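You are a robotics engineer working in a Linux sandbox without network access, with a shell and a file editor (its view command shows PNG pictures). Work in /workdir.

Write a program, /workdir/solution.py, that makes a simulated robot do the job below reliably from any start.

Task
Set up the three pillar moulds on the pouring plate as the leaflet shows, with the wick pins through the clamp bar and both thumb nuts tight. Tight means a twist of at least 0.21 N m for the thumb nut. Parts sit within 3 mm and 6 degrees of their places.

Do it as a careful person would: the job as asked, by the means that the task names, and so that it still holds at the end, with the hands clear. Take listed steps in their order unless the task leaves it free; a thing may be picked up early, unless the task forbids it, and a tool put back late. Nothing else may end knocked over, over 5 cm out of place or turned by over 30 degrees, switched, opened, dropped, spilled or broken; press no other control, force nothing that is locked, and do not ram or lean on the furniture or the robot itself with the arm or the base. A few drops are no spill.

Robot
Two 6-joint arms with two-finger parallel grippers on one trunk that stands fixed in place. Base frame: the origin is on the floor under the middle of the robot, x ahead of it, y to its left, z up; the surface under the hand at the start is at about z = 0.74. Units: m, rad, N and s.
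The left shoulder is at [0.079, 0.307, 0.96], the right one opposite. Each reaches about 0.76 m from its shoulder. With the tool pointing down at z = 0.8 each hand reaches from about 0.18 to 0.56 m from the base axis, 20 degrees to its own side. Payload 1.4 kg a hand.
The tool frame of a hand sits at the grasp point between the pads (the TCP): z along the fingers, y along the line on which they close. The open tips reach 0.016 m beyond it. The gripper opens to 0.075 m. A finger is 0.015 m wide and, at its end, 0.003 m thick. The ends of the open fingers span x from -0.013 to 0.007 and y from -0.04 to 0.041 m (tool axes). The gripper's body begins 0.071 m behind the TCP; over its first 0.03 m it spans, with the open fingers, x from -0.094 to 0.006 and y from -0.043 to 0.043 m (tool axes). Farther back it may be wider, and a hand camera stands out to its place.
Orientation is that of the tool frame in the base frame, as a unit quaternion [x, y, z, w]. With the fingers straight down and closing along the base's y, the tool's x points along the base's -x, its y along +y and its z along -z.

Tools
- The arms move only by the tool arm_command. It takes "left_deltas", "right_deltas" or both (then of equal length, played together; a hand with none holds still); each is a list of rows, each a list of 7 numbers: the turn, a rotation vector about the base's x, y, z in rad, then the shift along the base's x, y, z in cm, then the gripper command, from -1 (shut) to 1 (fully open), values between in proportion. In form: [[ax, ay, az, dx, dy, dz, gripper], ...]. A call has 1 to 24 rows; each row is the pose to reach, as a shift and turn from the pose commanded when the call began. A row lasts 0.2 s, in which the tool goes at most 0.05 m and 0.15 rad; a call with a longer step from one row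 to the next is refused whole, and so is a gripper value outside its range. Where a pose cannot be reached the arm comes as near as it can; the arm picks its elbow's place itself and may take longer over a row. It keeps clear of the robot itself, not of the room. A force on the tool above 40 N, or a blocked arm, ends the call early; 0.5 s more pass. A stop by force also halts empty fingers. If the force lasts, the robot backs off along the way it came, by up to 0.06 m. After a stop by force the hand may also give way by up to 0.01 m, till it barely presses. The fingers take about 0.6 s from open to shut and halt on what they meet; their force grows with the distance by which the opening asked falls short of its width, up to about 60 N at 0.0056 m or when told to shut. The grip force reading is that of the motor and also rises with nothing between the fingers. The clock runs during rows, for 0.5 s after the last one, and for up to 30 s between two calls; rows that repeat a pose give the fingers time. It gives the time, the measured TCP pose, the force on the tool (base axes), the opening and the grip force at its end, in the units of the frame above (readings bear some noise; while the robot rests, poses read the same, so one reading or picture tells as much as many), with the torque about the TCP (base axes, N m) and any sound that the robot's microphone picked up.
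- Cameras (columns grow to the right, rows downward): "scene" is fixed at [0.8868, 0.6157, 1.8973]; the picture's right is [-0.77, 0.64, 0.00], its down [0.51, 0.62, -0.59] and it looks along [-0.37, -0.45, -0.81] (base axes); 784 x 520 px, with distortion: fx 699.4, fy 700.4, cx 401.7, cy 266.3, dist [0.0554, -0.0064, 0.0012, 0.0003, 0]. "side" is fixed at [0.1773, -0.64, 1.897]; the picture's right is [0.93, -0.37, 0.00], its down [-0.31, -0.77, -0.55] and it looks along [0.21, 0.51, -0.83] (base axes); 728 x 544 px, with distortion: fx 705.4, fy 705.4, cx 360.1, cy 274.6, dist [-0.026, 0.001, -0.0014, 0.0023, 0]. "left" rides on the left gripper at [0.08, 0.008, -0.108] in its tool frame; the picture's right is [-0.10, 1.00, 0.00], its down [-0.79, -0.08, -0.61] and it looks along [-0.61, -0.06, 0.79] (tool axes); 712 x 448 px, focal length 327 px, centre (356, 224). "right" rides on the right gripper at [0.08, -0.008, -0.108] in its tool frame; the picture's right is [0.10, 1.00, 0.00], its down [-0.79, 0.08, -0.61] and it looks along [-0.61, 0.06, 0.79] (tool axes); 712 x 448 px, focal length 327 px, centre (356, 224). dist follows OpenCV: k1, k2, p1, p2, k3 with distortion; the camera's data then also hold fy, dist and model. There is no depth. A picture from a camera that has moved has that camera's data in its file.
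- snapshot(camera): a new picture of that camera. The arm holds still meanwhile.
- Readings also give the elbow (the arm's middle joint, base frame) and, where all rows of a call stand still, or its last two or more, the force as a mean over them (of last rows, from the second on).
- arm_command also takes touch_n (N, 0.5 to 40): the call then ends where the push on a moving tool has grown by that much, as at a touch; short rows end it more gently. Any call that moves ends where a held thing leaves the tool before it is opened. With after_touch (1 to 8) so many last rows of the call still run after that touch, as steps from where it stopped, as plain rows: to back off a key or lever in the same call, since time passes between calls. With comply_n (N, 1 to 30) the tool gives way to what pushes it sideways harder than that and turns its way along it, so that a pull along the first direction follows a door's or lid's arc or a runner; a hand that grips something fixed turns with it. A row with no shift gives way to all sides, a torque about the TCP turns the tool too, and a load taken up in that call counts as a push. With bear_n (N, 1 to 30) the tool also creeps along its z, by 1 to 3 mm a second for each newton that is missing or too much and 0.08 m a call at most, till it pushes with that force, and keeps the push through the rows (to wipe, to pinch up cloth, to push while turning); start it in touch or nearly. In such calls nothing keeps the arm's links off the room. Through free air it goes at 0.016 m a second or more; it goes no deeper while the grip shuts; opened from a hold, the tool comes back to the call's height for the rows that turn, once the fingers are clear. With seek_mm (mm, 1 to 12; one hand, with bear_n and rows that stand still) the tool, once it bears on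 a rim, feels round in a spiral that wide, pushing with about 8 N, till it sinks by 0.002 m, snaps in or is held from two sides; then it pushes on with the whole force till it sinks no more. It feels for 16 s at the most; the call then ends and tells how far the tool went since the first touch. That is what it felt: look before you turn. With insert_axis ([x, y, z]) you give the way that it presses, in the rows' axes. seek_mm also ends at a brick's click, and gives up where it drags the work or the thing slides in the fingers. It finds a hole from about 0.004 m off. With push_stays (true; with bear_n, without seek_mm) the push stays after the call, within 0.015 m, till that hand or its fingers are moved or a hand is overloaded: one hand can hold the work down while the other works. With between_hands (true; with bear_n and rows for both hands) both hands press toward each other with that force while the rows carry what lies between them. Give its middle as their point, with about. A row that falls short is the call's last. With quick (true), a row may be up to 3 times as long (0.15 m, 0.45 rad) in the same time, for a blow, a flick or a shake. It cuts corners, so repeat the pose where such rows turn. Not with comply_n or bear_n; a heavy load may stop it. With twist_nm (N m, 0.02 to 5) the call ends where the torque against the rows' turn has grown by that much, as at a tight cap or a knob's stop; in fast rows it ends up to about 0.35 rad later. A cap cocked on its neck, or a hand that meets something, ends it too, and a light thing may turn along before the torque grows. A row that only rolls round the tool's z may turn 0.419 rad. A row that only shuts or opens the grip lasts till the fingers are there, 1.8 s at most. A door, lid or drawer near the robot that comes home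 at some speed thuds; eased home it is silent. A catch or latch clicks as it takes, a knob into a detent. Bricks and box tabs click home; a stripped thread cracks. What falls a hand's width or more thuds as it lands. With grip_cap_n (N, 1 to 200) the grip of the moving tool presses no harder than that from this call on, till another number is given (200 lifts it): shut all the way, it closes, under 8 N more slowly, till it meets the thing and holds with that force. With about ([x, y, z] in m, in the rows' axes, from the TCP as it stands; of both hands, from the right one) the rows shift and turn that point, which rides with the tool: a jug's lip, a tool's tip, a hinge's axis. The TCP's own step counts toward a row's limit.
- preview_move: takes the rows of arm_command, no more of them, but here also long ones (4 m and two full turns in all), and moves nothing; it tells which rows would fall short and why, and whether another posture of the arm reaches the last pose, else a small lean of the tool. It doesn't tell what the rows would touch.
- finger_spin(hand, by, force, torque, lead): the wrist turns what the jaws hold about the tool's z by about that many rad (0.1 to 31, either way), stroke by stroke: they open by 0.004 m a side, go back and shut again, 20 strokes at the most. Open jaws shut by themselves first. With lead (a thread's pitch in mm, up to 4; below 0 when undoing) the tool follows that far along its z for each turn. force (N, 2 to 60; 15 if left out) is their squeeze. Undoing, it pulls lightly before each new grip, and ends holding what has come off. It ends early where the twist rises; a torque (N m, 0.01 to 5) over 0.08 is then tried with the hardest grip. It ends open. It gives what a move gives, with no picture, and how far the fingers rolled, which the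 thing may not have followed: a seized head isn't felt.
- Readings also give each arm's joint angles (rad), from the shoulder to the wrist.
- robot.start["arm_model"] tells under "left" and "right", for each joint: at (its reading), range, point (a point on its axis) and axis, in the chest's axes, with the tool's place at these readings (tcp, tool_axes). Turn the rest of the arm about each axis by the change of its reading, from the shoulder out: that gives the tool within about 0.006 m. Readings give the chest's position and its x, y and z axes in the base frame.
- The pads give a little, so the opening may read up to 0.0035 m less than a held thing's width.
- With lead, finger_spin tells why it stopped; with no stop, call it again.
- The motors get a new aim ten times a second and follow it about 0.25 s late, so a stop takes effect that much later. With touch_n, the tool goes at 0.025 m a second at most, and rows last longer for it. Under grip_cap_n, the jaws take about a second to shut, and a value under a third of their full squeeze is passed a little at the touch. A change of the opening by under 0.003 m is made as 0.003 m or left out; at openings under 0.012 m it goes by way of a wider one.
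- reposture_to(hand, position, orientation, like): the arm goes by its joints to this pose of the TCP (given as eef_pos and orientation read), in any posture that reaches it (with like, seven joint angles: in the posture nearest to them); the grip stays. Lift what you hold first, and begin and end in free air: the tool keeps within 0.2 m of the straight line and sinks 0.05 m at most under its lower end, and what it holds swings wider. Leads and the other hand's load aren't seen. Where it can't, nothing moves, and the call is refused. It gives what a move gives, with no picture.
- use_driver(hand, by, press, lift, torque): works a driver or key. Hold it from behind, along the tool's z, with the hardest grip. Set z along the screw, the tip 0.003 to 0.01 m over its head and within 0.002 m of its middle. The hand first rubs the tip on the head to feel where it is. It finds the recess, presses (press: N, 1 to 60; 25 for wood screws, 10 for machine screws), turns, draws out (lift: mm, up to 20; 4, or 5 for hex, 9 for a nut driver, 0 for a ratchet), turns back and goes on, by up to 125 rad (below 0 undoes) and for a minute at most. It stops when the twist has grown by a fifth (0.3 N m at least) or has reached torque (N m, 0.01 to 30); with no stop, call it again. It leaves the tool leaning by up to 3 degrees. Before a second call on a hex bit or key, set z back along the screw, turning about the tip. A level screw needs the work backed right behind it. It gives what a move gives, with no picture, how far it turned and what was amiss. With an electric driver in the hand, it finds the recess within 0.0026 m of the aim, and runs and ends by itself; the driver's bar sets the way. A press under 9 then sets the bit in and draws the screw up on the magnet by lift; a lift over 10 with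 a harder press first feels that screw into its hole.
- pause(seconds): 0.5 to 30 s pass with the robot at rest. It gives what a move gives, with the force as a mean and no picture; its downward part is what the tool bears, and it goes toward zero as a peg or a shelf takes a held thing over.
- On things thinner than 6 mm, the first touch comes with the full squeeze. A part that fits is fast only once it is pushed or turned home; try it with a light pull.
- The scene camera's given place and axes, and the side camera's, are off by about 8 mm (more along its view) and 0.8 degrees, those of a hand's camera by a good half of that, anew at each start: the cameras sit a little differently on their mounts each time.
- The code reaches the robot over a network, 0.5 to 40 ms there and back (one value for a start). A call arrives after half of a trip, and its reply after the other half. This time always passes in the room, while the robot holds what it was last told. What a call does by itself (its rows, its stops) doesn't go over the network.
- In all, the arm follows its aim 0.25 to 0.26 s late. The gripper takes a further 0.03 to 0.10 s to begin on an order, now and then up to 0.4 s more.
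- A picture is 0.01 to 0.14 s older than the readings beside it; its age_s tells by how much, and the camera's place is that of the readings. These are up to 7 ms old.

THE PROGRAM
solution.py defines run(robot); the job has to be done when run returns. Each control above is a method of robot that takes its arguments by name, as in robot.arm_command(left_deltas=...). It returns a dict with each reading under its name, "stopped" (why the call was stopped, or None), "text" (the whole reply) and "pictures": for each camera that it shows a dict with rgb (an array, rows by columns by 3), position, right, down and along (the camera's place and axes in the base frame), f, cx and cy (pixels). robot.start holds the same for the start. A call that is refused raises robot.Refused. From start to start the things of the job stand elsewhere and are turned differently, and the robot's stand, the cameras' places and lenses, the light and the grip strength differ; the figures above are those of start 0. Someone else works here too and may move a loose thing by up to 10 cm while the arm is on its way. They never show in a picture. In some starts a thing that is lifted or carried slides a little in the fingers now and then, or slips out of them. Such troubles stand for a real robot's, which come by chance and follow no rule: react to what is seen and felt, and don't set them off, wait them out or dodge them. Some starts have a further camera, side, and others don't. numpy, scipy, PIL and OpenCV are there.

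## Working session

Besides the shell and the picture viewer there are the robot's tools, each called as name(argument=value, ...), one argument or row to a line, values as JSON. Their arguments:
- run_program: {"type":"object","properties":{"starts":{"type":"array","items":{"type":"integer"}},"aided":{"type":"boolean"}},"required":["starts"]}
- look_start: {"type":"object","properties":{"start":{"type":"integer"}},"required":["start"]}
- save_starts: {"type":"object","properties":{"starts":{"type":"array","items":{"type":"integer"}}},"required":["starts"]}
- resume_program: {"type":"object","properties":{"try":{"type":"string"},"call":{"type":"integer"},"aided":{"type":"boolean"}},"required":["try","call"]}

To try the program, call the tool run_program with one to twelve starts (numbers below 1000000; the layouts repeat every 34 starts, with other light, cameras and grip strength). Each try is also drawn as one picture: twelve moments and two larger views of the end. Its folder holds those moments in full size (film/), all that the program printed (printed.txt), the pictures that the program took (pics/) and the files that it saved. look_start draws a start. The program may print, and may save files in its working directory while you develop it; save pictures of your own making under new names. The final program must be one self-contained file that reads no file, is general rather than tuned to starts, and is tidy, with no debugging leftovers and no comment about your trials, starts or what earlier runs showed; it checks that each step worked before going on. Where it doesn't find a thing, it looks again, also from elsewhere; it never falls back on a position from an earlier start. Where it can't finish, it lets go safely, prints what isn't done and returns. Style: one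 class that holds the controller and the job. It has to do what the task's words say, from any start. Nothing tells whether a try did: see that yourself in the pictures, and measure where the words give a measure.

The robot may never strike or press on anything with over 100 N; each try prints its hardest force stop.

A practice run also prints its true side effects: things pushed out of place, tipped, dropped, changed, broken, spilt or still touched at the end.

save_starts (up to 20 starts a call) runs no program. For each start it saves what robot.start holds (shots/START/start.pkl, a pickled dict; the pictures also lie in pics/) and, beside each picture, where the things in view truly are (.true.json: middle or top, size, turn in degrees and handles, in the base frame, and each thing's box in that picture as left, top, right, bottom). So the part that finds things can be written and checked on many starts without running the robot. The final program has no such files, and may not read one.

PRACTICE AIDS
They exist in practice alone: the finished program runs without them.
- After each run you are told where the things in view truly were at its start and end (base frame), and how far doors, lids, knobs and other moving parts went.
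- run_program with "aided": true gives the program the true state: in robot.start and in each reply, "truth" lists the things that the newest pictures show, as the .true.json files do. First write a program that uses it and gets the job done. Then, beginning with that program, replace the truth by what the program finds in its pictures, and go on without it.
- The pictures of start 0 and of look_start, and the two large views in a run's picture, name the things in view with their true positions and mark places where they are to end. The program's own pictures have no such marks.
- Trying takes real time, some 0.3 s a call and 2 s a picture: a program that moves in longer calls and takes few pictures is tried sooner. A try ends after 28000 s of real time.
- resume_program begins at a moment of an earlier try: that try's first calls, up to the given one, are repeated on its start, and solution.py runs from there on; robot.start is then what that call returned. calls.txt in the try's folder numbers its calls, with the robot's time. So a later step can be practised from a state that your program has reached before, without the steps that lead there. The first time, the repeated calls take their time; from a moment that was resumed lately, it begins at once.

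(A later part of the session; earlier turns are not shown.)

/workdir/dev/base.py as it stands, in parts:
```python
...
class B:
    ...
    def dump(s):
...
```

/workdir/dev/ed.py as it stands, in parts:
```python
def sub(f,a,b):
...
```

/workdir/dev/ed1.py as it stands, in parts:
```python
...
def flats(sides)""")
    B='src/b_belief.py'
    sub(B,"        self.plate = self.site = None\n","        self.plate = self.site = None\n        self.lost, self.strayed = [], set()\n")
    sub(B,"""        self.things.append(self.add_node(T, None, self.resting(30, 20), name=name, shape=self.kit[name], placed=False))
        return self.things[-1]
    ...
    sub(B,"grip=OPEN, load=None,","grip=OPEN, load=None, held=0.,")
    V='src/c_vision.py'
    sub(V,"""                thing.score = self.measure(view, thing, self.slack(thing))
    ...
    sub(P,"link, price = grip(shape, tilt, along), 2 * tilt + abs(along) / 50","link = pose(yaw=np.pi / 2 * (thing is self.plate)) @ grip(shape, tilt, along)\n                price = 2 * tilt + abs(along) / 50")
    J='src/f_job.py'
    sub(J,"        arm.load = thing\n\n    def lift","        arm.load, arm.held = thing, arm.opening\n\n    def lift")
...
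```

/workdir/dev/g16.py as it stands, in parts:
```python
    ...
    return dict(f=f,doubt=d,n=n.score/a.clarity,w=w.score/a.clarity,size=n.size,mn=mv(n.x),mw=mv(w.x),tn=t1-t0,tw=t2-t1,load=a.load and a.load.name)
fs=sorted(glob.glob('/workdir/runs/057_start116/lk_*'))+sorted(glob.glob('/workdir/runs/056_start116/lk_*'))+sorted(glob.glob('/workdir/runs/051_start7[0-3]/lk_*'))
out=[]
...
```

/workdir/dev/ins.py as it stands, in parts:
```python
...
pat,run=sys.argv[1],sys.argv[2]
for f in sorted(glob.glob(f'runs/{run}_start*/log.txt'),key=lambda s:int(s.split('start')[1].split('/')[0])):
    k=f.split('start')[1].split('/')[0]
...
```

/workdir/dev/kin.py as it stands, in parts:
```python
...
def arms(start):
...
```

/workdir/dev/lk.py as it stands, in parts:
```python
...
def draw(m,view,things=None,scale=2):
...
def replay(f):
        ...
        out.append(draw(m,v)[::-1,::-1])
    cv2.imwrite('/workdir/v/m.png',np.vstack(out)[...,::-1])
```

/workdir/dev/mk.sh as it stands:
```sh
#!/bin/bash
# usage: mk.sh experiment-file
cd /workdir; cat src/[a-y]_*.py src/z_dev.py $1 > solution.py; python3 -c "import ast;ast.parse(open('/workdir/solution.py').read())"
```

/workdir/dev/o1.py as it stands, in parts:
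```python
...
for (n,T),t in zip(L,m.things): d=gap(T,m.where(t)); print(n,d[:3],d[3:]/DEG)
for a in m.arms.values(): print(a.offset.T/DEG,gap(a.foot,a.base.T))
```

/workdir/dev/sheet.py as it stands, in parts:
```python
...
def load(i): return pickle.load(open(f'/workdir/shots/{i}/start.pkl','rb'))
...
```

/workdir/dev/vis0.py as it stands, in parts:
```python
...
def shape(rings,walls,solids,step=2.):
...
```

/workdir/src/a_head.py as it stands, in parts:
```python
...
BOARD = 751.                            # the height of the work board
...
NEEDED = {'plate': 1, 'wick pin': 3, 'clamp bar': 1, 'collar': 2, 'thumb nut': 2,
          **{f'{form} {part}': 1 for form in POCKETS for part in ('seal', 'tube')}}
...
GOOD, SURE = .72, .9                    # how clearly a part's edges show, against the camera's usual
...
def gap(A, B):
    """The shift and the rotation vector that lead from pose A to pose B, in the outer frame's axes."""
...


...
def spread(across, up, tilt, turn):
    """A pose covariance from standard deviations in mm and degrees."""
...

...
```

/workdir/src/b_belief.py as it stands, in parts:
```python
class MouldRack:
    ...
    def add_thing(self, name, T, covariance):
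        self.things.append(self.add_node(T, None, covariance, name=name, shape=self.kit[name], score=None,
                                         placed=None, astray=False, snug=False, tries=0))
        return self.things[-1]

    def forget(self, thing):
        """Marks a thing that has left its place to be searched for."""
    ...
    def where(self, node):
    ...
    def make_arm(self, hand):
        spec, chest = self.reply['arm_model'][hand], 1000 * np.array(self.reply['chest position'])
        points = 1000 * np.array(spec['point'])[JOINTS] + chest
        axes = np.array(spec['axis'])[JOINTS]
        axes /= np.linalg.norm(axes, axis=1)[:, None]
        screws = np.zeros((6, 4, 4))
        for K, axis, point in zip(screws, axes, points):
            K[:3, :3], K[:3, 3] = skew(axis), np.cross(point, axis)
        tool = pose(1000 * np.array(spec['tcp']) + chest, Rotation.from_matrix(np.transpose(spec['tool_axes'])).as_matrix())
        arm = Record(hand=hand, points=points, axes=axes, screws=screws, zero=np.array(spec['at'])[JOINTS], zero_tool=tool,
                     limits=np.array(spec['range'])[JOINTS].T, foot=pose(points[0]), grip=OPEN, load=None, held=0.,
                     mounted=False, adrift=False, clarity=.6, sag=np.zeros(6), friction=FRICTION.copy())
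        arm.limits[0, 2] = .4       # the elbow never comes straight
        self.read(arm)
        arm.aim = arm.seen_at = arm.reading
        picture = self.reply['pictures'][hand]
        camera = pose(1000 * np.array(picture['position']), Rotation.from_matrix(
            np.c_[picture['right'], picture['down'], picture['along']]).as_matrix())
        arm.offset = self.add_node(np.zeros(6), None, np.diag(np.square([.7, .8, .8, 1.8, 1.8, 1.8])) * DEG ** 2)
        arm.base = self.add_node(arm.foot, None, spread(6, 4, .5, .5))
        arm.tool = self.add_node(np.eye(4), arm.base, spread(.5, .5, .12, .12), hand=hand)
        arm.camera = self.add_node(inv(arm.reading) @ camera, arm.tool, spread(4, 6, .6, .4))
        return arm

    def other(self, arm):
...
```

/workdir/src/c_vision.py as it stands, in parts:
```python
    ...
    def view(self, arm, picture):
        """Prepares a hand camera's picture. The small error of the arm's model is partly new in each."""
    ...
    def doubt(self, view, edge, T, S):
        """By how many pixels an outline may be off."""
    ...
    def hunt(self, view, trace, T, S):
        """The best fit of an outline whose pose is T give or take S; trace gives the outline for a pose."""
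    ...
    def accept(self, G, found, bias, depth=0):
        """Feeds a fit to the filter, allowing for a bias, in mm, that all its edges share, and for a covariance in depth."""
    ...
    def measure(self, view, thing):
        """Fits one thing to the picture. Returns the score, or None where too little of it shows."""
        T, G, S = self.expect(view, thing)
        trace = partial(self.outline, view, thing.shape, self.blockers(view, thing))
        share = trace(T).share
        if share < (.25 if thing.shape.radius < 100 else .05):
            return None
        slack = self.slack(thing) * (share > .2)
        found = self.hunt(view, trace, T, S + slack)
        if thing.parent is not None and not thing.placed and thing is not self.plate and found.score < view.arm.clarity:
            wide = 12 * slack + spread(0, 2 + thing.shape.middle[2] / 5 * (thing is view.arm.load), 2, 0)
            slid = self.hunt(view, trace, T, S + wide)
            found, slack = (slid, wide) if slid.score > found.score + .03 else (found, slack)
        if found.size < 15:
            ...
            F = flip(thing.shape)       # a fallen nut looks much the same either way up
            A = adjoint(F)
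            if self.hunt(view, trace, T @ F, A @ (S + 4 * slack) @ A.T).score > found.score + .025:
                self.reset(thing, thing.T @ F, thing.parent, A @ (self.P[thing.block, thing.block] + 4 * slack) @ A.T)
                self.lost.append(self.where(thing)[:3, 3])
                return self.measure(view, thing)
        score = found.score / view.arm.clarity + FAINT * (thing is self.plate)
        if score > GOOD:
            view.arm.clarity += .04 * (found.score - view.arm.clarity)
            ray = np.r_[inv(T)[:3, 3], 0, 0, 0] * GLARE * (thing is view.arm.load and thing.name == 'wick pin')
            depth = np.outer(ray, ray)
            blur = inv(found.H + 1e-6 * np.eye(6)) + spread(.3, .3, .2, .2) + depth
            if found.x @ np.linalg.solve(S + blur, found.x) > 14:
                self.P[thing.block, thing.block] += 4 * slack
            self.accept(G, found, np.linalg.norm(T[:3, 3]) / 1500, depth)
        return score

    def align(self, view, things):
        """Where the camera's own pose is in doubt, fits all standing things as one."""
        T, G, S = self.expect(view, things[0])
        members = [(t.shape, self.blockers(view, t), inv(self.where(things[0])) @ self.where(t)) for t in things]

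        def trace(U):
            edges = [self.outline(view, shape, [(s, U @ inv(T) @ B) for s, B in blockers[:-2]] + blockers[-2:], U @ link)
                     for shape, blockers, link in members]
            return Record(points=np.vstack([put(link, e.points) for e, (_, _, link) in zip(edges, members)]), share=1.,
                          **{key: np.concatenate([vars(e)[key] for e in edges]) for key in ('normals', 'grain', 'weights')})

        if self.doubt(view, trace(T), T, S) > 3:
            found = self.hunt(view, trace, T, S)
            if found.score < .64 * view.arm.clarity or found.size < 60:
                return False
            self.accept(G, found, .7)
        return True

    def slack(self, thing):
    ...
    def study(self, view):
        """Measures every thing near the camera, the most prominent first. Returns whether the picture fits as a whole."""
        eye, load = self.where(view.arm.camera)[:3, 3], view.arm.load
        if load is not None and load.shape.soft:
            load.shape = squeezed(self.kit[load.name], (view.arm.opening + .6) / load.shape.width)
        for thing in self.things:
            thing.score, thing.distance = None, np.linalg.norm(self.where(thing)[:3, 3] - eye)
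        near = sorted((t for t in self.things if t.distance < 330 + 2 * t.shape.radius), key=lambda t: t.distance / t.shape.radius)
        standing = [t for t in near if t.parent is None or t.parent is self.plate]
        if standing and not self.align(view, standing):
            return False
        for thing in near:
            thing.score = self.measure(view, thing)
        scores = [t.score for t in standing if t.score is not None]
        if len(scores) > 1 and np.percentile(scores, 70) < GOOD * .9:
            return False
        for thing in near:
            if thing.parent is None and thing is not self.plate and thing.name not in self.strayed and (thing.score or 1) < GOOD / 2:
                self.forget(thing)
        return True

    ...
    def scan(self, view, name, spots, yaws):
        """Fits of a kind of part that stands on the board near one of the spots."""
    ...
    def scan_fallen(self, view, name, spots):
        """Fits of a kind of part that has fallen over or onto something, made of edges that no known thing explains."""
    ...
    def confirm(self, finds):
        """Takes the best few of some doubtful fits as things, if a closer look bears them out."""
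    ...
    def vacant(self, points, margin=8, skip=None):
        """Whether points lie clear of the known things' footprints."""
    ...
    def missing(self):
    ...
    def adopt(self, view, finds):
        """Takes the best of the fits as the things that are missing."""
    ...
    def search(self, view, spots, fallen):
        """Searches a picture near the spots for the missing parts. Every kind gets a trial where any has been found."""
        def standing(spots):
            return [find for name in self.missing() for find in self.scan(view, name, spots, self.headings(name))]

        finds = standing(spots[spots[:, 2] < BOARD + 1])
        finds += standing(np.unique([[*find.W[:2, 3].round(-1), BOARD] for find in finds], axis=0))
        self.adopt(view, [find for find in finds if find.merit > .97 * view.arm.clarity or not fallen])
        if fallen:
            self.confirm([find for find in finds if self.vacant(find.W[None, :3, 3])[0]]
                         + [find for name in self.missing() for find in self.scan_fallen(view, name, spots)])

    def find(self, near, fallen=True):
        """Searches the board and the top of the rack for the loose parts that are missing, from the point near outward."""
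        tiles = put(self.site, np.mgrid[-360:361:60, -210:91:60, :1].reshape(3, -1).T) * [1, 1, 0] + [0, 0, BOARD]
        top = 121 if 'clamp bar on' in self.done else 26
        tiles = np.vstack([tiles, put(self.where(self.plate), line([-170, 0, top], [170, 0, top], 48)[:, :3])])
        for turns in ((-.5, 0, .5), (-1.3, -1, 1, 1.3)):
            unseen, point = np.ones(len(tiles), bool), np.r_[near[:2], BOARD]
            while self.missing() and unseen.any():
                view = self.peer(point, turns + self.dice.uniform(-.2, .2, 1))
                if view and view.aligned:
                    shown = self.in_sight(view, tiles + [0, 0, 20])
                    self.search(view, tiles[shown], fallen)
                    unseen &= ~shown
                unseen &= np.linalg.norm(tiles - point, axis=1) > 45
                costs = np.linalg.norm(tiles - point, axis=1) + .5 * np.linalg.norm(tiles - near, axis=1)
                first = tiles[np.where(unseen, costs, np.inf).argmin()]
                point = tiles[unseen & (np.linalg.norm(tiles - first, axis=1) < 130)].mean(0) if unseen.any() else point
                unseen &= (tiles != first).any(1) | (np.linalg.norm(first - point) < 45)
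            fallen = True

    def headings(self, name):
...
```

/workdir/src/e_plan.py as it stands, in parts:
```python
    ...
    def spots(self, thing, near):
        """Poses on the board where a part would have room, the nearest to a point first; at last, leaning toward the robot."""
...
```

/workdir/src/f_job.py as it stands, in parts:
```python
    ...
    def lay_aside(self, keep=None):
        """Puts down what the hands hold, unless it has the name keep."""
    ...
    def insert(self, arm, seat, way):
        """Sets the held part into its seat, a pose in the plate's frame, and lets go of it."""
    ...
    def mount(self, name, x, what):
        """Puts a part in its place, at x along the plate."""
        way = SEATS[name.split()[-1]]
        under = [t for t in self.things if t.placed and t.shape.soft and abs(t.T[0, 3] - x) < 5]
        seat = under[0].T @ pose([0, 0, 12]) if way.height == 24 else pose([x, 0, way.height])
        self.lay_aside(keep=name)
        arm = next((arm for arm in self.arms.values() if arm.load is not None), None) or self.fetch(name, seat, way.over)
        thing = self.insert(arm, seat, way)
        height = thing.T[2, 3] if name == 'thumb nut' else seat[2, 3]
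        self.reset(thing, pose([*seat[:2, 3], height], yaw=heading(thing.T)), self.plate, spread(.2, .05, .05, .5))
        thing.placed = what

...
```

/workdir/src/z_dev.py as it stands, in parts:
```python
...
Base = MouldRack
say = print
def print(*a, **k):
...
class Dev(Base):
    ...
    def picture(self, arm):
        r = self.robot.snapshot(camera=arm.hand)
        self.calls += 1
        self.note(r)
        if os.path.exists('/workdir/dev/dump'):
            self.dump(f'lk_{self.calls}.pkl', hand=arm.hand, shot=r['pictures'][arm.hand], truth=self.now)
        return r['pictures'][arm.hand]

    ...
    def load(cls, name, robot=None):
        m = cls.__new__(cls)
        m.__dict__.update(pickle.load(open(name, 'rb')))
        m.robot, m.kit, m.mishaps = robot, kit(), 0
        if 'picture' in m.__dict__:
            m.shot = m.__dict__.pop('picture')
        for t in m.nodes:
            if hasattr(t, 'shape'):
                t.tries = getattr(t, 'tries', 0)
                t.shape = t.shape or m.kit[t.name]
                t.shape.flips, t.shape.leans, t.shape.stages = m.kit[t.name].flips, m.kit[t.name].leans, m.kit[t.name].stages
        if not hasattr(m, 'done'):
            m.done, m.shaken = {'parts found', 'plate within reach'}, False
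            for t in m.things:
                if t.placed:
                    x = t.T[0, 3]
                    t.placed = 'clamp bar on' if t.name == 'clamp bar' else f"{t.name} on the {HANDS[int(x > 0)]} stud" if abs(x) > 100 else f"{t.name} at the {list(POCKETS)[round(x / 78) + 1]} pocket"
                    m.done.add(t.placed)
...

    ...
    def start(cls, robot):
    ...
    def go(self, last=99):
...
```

```bash
cd /workdir; cat > /tmp/e.py <<'EOF'
import sys; sys.path.insert(0,'/workdir/dev')
from ed import sub
sub('c_vision.py', '''        """Where the camera's own pose is in doubt, fits all standing things as one."""''',
'''        """Fits all standing things as one, for where the hand's own pose is in doubt or a joint's play has put it off."""''')
sub('c_vision.py', '''        if self.doubt(view, trace(T), T, S) > 3:
            found = self.hunt(view, trace, T, S)
            if found.score < .64 * view.arm.clarity or found.size < 60:
                return False
            self.accept(G, found, .7)
        return True
''', '''        block, play = view.arm.tool.block, spread(2, 2, .3, .3)
        found, wide = (self.hunt(view, trace, T, S + more) for more in (0, G[:, block] @ play @ G[:, block].T))
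        if wide.score > max(found.score + .03, .8 * view.arm.clarity) and wide.size > 60:
            self.P[block, block] += play
            self.accept(G, wide, .7)
        elif self.doubt(view, trace(T), T, S) > 3:
            if found.score < .64 * view.arm.clarity or found.size < 60:
                return False
            self.accept(G, found, .7)
        return True
''')
sub('c_vision.py', "share < (.25 if thing.shape.radius < 100 else .05)", "share < (.25 if thing.shape.radius < 100 else .025)")
sub('c_vision.py', """            view.arm.clarity += .04 * (found.score - view.arm.clarity)
""", """            view.arm.fits += 1
            view.arm.clarity += (found.score - view.arm.clarity) / min(view.arm.fits + 4, 25)
""")
sub('b_belief.py', "mounted=False, adrift=False, clarity=.6, sag", "mounted=False, adrift=False, clarity=.6, fits=0, sag")
sub('b_belief.py', "placed=None, astray=False, snug=False, tries=0))", "trust=1., placed=None, astray=False, snug=False, tries=0))")
sub('c_vision.py', """        for thing in near:
            if thing.parent is None and thing is not self.plate and thing.name not in self.strayed and (thing.score or 1) < GOOD / 2:
                self.forget(thing)
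        return True
""", """        for thing in near:
            if thing.parent is None and thing is not self.plate and thing.score is not None:
                thing.trust += .4 * (thing.score - thing.trust)
                if thing.score < GOOD / 2 and thing.name not in self.strayed:
                    self.forget(thing)
        return True
""")
sub('c_vision.py', '''        """Searches a picture near the spots for the missing parts. Every kind gets a trial where any has been found."""
        def standing(spots):
            return [find for name in self.missing() for find in self.scan(view, name, spots, self.headings(name))]

        finds = standing(spots[spots[:, 2] < BOARD + 1])
        finds += standing(np.unique([[*find.W[:2, 3].round(-1), BOARD] for find in finds], axis=0))
        self.adopt(view, [find for find in finds if find.merit > .97 * view.arm.clarity or not fallen])
        if fallen:
            self.confirm([find for find in finds if self.vacant(find.W[None, :3, 3])[0]]
                         + [find for name in self.missing() for find in self.scan_fallen(view, name, spots)])
''', '''        """Searches a picture near the spots for the missing parts. Where any is found, every kind gets a trial, and the best wins."""
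        def standing(names, spots):
            return [find for name in names for find in self.scan(view, name, spots, self.headings(name))]

        finds = standing(self.missing(), spots[spots[:, 2] < BOARD + 1])
        finds += standing(list(NEEDED)[1:], np.unique([[*find.W[:2, 3].round(-1), BOARD] for find in finds], axis=0))
        finds = [find for find in finds
                 if not any(other.merit > find.merit and np.linalg.norm((other.W - find.W)[:3, 3]) < 15 for other in finds)]
        self.adopt(view, [find for find in finds if find.merit > .96 * view.arm.clarity])
        self.confirm([find for find in finds if self.vacant(find.W[None, :3, 3])[0]]
                     + [find for name in self.missing() if fallen for find in self.scan_fallen(view, name, spots)])
''')
sub('c_vision.py', '''        """Searches the board and the top of the rack for the loose parts that are missing, from the point near outward."""
''', '''        """Searches the board and the top of the rack for the loose parts that are missing, from the point near outward.

        A loose part that has lately shown badly may be a mistake for a missing one, so it is searched for as well.
        """
''')
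sub('c_vision.py', """            unseen, point = np.ones(len(tiles), bool), np.r_[near[:2], BOARD]
""", """            unseen, point = np.ones(len(tiles), bool), np.r_[near[:2], BOARD]
            if self.missing():
                self.things = [t for t in self.things if t.trust > .85 or t.parent is not None]
""")
sub('f_job.py', "        self.lay_aside(keep=name)\n", "        self.lay_aside(keep=name if self.mishaps < 3 else None)\n")
sub('z_dev.py', "                t.tries = getattr(t, 'tries', 0)\n", "                t.tries, t.trust = getattr(t, 'tries', 0), getattr(t, 'trust', 1.)\n")
sub('z_dev.py', "        if 'picture' in m.__dict__:\n", "        for a in m.arms.values():\n            a.fits = getattr(a, 'fits', 30)\n        if 'picture' in m.__dict__:\n")
EOF
python3 /tmp/e.py; cat > dev/g17.py <<'EOF'
import sys,re; sys.path.insert(0,'/workdir/dev')
from lk import *
for f in sys.argv[1:]:
    m,a,v=replay(f); log=[l for l in open(os.path.dirname(f)+'/log.txt') if l.startswith(f'  look {m.calls} ')]
    say('old',log[0][:170].rstrip()); m.study(v)
EOF
R=runs; python3 dev/g17.py $R/057_start116/lk_{369,388,402,409,395}.pkl $R/056_start116/lk_{384,376,378,208,280}.pkl $R/051_start73/lk_{226,252,15}.pkl $R/051_start70/lk_{76,145}.pkl | cut -c1-175
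```

```text
old   look 369 left t=600.8 [-0. -0.  0.] [ 0. -0. -0.] cco1.03 cba0.54 0.1  slid [ 0.4  0.  -0.1] [0.  0.3 0. ]
  look 369 left t=600.8 [-1.6  0.1 -1. ] [ 0.1  0.1 -0.2] ppl1.13 cco1.03 cba0.96 0.4  slid [ 0.4  0.  -0.1] [-0.   0.3  0. ]
old   look 388 left t=628.3 [-0. -0. -0.] [-0. -0. -0.] cco1.08 cba0.71 0.1  slid [ 0.1  0.  -0.2] [ 0.   0.3 -0. ]
  look 388 left t=628.3 [ 0.7  0.6 -0. ] [ 0.  -0.1  0. ] ppl1.14 cco1.08 cba0.71 0.4  slid [ 0.1  0.  -0.2] [ 0.   0.3 -0. ]
old   look 402 left t=651.5 [0.7 0.3 0.3] [ 0.  -0.1  0. ] cco1.05 cba0.78 0.1  slid [ 0.   0.  -0.1] [ 0.   0.1 -0. ]
  look 402 left t=651.5 [0.8 0.4 0.2] [ 0. -0. -0.] ppl1.12 cco1.05 cba0.78 0.4  slid [ 0.1  0.  -0.1] [ 0.   0.1 -0. ]
old   look 409 left t=658.0 [-0.2  0.1  0. ] [-0.  0. -0.] cco1.04 cba0.95 0.1  slid [ 0.   0.  -0.1] [ 0.   0.1 -0. ]
  look 409 left t=658.0 [-0.2  0.1  0.1] [-0.  0. -0.] ppl1.02 cco1.04 cba0.95 0.4  slid [ 0.   0.  -0.1] [ 0.   0.1 -0. ]
old   look 395 left t=644.8 [-0.7  0.2 -0.6] [ 0.  0. -0.] cco1.05 cba0.91 0.1  slid [ 0.1  0.  -0.1] [-0.   0.2  0. ]
  look 395 left t=644.8 [-0.7  0.2 -0.6] [ 0.  0. -0.] ppl1.14 cco1.05 cba0.91 0.4  slid [ 0.1  0.  -0.1] [-0.   0.2  0. ]
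old   look 384 right t=603.4 UNALIGNED [ 0. -0. -0.] [0. 0. 0.] cco0.61 tnu0.95 cba0.43 0.1  slid [-0. -0.  0.] [ 0.   0.1 -0. ]
  look 384 right t=603.4 [1.6 1.2 2. ] [0.2 0.1 0. ] ppl1.01 cco0.93 tnu0.95 cba1.02 0.6  slid [-0. -0.  0.] [ 0.   0.1 -0. ]
old   look 376 right t=596.7 [-0.9 -0.1 -1.1] [-0.1  0.   0. ] cco0.77 tnu0.96 cba1.07 0.1  slid [-0. -0. -0.] [ 0.   0.1 -0. ]
  look 376 right t=596.7 [-1.  -0.1 -1.1] [-0.1  0.   0.1] ppl0.92 cco0.84 tnu0.96 cba1.07 0.6  slid [-0. -0. -0.] [ 0.   0.1 -0. ]
old   look 378 right t=597.6 [-0.1  0.1 -0.7] [-0.1 -0.   0. ] cco0.83 tnu0.96 cba1.01 0.1  slid [-0. -0.  0.] [ 0.  -0.1 -0. ]
  look 378 right t=597.6 [-0.2  0.  -0.6] [-0.1  0.   0.1] ppl0.98 cco0.87 tnu0.96 cba1.01 0.6  slid [-0. -0.  0.] [ 0.  -0.1 -0. ]
old   look 208 left t=351.0 [0.1 0.7 0.7] [-0.2 -0.1 -0.1] ppl0.92 htu1.09 wpi0.99 rse0.45 0.2  slid [ 1.   0.3 -1.2] [-0.3  1.1  0.1]
  look 208 left t=351.0 [ 2.2 -0.8  0.7] [-0.3 -0.5  0.7] ppl0.97 htu1.08 wpi1.01 rse1.07 0.9  slid [ 0.9  0.3 -1.1] [-0.3  1.   0.1]
old   look 280 left t=458.8 [1.1 0.2 0.3] [0.2 0.  0.2] ppl0.88 htu0.78 cba1.15 0.2
  look 280 left t=458.8 [1.1 1.4 1.3] [ 0.3 -0.   0.3] ppl0.99 htu1.11 cba1.14 1.1 
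old   look 226 left t=389.7 UNALIGNED [-0.  -0.4  0. ] [ 0.  0. -0.] ppl0.74 htu1.02 wpi0.53 rse0.17 0.2  slid [ 0.1  0.  -0.2] [-0.   0.1 -0. ]
  look 226 left t=389.7 [ 2.7 -0.   2.9] [-0.   0.1  0.4] ppl1.01 htu1.00 wpi0.57 rse1.03 0.4  slid [ 0.9  0.1 -1.1] [-0.1  0.8 -0. ]
old   look 252 left t=425.2 [0.4 0.1 1.3] [-0.1 -0.2  0.1] ppl0.97 htu1.01 wpi0.97 stu1.00 rtu0.99 tnu0.92 rse1.03 0.3  slid [ 2.  -0.1 -1.6] [0.1 2.1 0. ]
  look 252 left t=425.2 [1.3 0.3 2.4] [-0.2 -0.3  0. ] ppl1.03 htu0.97 wpi1.08 sse1.04 stu0.99 rtu1.04 tnu0.95 rse1.03 1.7  slid [ 2.  -0.1 -1.7] [0.1 2.1 0. ]
old   look 15 left t=51.6 [-0.5  1.2 -0.8] [ 0.3  0.1 -0.4] wpi0.92 sse1.05 0.1
  look 15 left t=51.6 [-1.8  2.2 -1.3] [0.1 0.2 0.2] wpi1.17 sse1.03 0.3 
old   look 76 left t=166.4 [-1.2  1.2  0.5] [-0.2  0.2  0.1] ppl0.89 wpi1.04 sse1.04 0.1
  look 76 left t=166.4 [-1.3  1.2  0.6] [-0.2  0.2  0.3] ppl0.92 wpi1.04 sse1.04 0.7 
old   look 145 left t=272.3 [-0.  -1.1 -0.4] [-0.2  0.1 -0. ] wpi1.09 0.1
  look 145 left t=272.3 [-0.6 -2.1 -0.2] [-0.1  0.   0. ] wpi1.09 0.3 
```

```bash
cd /workdir; cat > dev/g15.py <<'EOF'
import sys; sys.path.insert(0,'/workdir/dev')
from lk import *
out=[]
for f in sys.argv[1:]:
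    m,a,v=replay(f); h=m.hunt
    def hunt(view,trace,T,S):
        r=h(view,trace,T,S); say('  hunt',round(r.score/a.clarity,2),round(r.size),r.x[:3].round(1),round(m.doubt(view,trace(T),T,S),1)); return r
    m.hunt=hunt
    before=draw(m,v,scale=3); m.study(v); after=draw(m,v,scale=3)
    out.append(np.hstack([im[:600,750:1400][::-1,::-1] for im in (before,after)]))
cv2.imwrite('/workdir/v/m.png',np.vstack(out)[...,::-1])
EOF
python3 dev/g15.py runs/057_start116/lk_388.pkl runs/057_start116/lk_402.pkl
```

```text
  hunt 0.96 170 [ 1.3 -1.5 -0.2] 1.4
  hunt 0.98 174 [ 1.5 -1.4 -0.2] 5.6
  hunt 0.71 82 [ 0.8 -1.3 -0.3] 1.3
  hunt 1.04 43 [ 1.4 -1.5 -0.1] 1.2
  hunt 1.08 47 [-0.5  0.   0.2] 2.2
  look 388 left t=628.3 [ 0.7  0.6 -0. ] [ 0.  -0.1  0. ] ppl1.14 cco1.08 cba0.71 0.4  slid [ 0.1  0.  -0.2] [ 0.   0.3 -0. ]
  hunt 0.96 154 [ 0.9 -1.6 -0.3] 1.3
  hunt 0.97 154 [ 0.9 -1.8 -0.1] 5.6
  hunt 0.78 75 [ 0.6 -1.5 -0.4] 1.3
  hunt 1.02 46 [ 0.1 -0.1  0.2] 0.5
  hunt 1.05 47 [-0.3  0.   0.1] 2.2
  look 402 left t=651.5 [0.8 0.4 0.2] [ 0. -0. -0.] ppl1.12 cco1.05 cba0.78 0.4  slid [ 0.1  0.  -0.1] [ 0.   0.1 -0. ]
```

View /workdir/v/m.png

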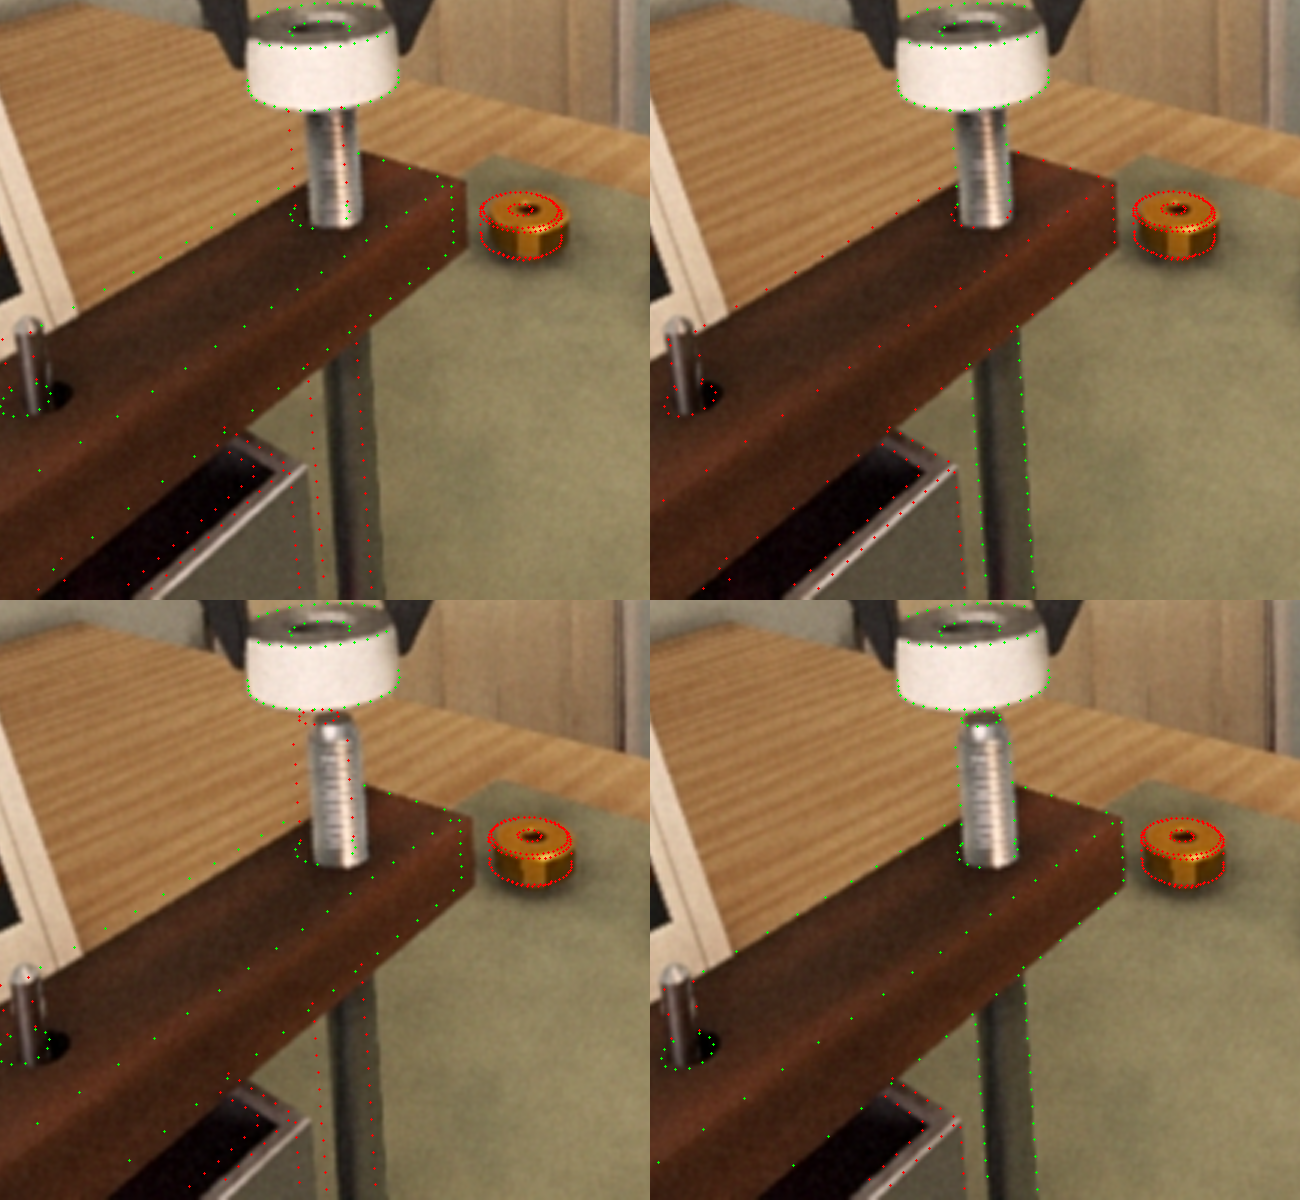

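```bash
cd /workdir; cat > /tmp/e.py <<'EOF'
import sys; sys.path.insert(0,'/workdir/dev')
from ed import sub
sub('c_vision.py', '''        found, wide = (self.hunt(view, trace, T, S + more) for more in (0, G[:, block] @ play @ G[:, block].T))
        if wide.score > max(found.score + .03, .8 * view.arm.clarity) and wide.size > 60:
            self.P[block, block] += play
            self.accept(G, wide, .7)
        elif self.doubt(view, trace(T), T, S) > 3:
            if found.score < .64 * view.arm.clarity or found.size < 60:
                return False
            self.accept(G, found, .7)
        return True
''', '''        found, edge = self.hunt(view, trace, T, S + G[:, block] @ play @ G[:, block].T), trace(T)
        doubt, shift = (self.doubt(view, edge, T, C) for C in (S, np.outer(found.x, found.x)))
        if found.score < (.64 if doubt > 3 else .8) * view.arm.clarity or found.size < 60:
            return doubt <= 3
        if shift > 1.5 * doubt:
            self.P[block, block] += play
        self.accept(G, found, .7)
        return True
''')
sub('c_vision.py', '''"""Fits all standing things as one, for where the hand's own pose is in doubt or a joint's play has put it off."""''',
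'''"""Fits all standing things as one to find the hand's own pose, which the joints' play may put further off than usual."""''')
EOF
python3 /tmp/e.py; cat > dev/g18.py <<'EOF'
import sys,re; sys.path.insert(0,'/workdir/dev')
from lk import *
fs=sorted(glob.glob('/workdir/runs/057_start116/lk_*'))+sorted(glob.glob('/workdir/runs/056_start116/lk_*'))+sorted(glob.glob('/workdir/runs/051_start7[0-3]/lk_*'))
out=[]
for f in fs[int(sys.argv[1])::2]:
    m,a,v=replay(f); log=[l for l in open(os.path.dirname(f)+'/log.txt') if l.startswith(f'  look {m.calls} ')]
    if not log: continue
    old=re.findall(r' ([a-z]{3})(\d\.\d\d)',log[0]); things=list(m.things); C0=m.where(a.camera); p0=m.where(a.tool); t0=time.process_time(); ok=Base.study(m,v)
    new=[(t.name[0]+t.name.split()[-1][:2],t.score) for t in things if t.score is not None]
    out.append(dict(f=f,old=[(n,float(s)) for n,s in old],new=new,ok=ok,okold='UNAL' not in log[0],move=gap(p0,m.where(a.tool))[:3],t=time.process_time()-t0))
pickle.dump(out,open(f'/workdir/dev/cmp{sys.argv[1]}.pkl','wb'))
EOF
(OMP_NUM_THREADS=1 timeout 560 python3 dev/g18.py 0 > /tmp/a0.txt 2>&1 &); OMP_NUM_THREADS=1 timeout 560 python3 dev/g18.py 1 2>&1 | tail -3; sleep 15; cat > /tmp/s.py <<'EOF'
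import pickle,numpy as np
np.set_printoptions(precision=2,suppress=True)
o=pickle.load(open('dev/cmp0.pkl','rb'))+pickle.load(open('dev/cmp1.pkl','rb'))
for k in ('old','new'): print(k,np.percentile([s for x in o for n,s in x[k]],[.5,1,2,5,10,25,50]))
print(len(o),'unaligned',sum(not x['okold'] for x in o),sum(not x['ok'] for x in o),'t',np.mean([x['t'] for x in o]),'move',np.percentile([np.linalg.norm(x['move']) for x in o],[50,75,90,97,100]))
d=lambda x:min([s for n,s in x['new']],default=1)-min([s for n,s in x['old']],default=1)
f=lambda l:' '.join(f'{n}{s:.2f}' for n,s in l)
for x in sorted(o,key=d)[:14]+[x for x in o if not x['ok']]: print(x['f'][14:],x['ok'],x['move'].round(1),'\n   ',f(x['old']),'\n   ',f(x['new']))
EOF
python3 /tmp/s.py
```

```text
  FORGET round tube [434. 214. 751.] 0.2962574064991045
old [0.61 0.71 0.8  0.88 0.93 0.98 1.02]
new [0.71 0.81 0.84 0.9  0.93 0.99 1.03]
693 unaligned 2 0 t 0.3857314644545452 move [ 0.88  1.48  2.24  2.97 12.23]
051_start73/lk_214.pkl True [0.  0.3 0. ] 
    htu1.02 wpi1.13 
    ppl0.25 htu1.02 wpi1.13
051_start73/lk_132.pkl True [-2.6  1.2  2.7] 
    ppl1.00 wpi1.09 wpi1.08 
    ppl1.09 cba0.61 wpi1.10 wpi1.07
051_start70/lk_60.pkl True [ 0.9  0.4 -1.1] 
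    ppl0.98 hse1.01 rse1.00 sse1.12 rtu1.01 
    ppl1.00 hse1.01 rse1.00 sse0.73 rtu0.62
051_start72/lk_125.pkl True [ 0.3 -0.5  0.3] 
    wpi1.10 wpi1.09 
    ppl0.86 wpi1.10 wpi1.10
051_start73/lk_115.pkl True [-1.3 -0.3 -0.6] 
    wpi0.98 sse1.06 
    ppl0.84 wpi0.99 sse1.07
051_start73/lk_134.pkl True [-1.9  0.6  2.2] 
    wpi1.05 
    ppl0.92 wpi1.04
051_start73/lk_190.pkl True [-0.5 -1.   0.8] 
    ppl1.06 wpi1.04 wpi1.13 sse0.97 stu1.01 rtu1.03 rse1.03 
    ppl1.07 wpi0.87 wpi1.14 sse0.97 stu1.02 rtu1.04 rse1.04
056_start116/lk_187.pkl True [0.8 0.8 0.2] 
    ppl0.93 htu1.06 wpi1.09 sse0.92 rtu0.91 cco1.03 cco0.97 stu1.08 
    ppl0.99 htu1.05 wpi0.82 sse0.92 rtu0.92 cco1.03 cco0.99 stu1.09
051_start73/lk_154.pkl True [ 0.2 -0.6 -0.1] 
    wpi1.12 wpi1.14 
    ppl1.03 wpi1.12 wpi1.15
057_start116/lk_441.pkl True [-0.5 -0.4 -1.1] 
    cco1.06 cba1.05 
    ppl0.97 cco1.05 cba1.06
051_start73/lk_266.pkl True [ 0.1 -0.5 -0.3] 
    rtu1.02 tnu1.04 tnu1.04 
    ppl0.95 rtu1.03 tnu1.04 tnu1.05
051_start70/lk_567.pkl True [-0.7 -0.9  0.8] 
    htu1.02 cba1.11 tnu1.08 cco1.07 
    htu0.97 cba1.09 tnu1.08 cco1.06
051_start71/lk_72.pkl True [ 0.3  0.2 -0.5] 
    ppl0.98 hse0.97 wpi1.10 sse1.05 
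    ppl0.92 hse0.98 wpi1.09 sse1.05
051_start71/lk_201.pkl True [-0.8 -0.4  0.1] 
    ppl0.93 cba1.10 stu1.06 
    ppl0.88 cba1.10 stu1.06
```

```bash
cd /workdir; cat > dev/x20.py <<'EOF'


def run(robot):
    m = Dev.start(robot)
    m.go(0)
    print('THINGS', sorted((t.name, *m.where(t)[:2, 3].round().tolist(), round(t.trust, 2)) for t in m.things), m.missing())
EOF
dev/mk.sh dev/x20.py
```

```text
(no output)
```

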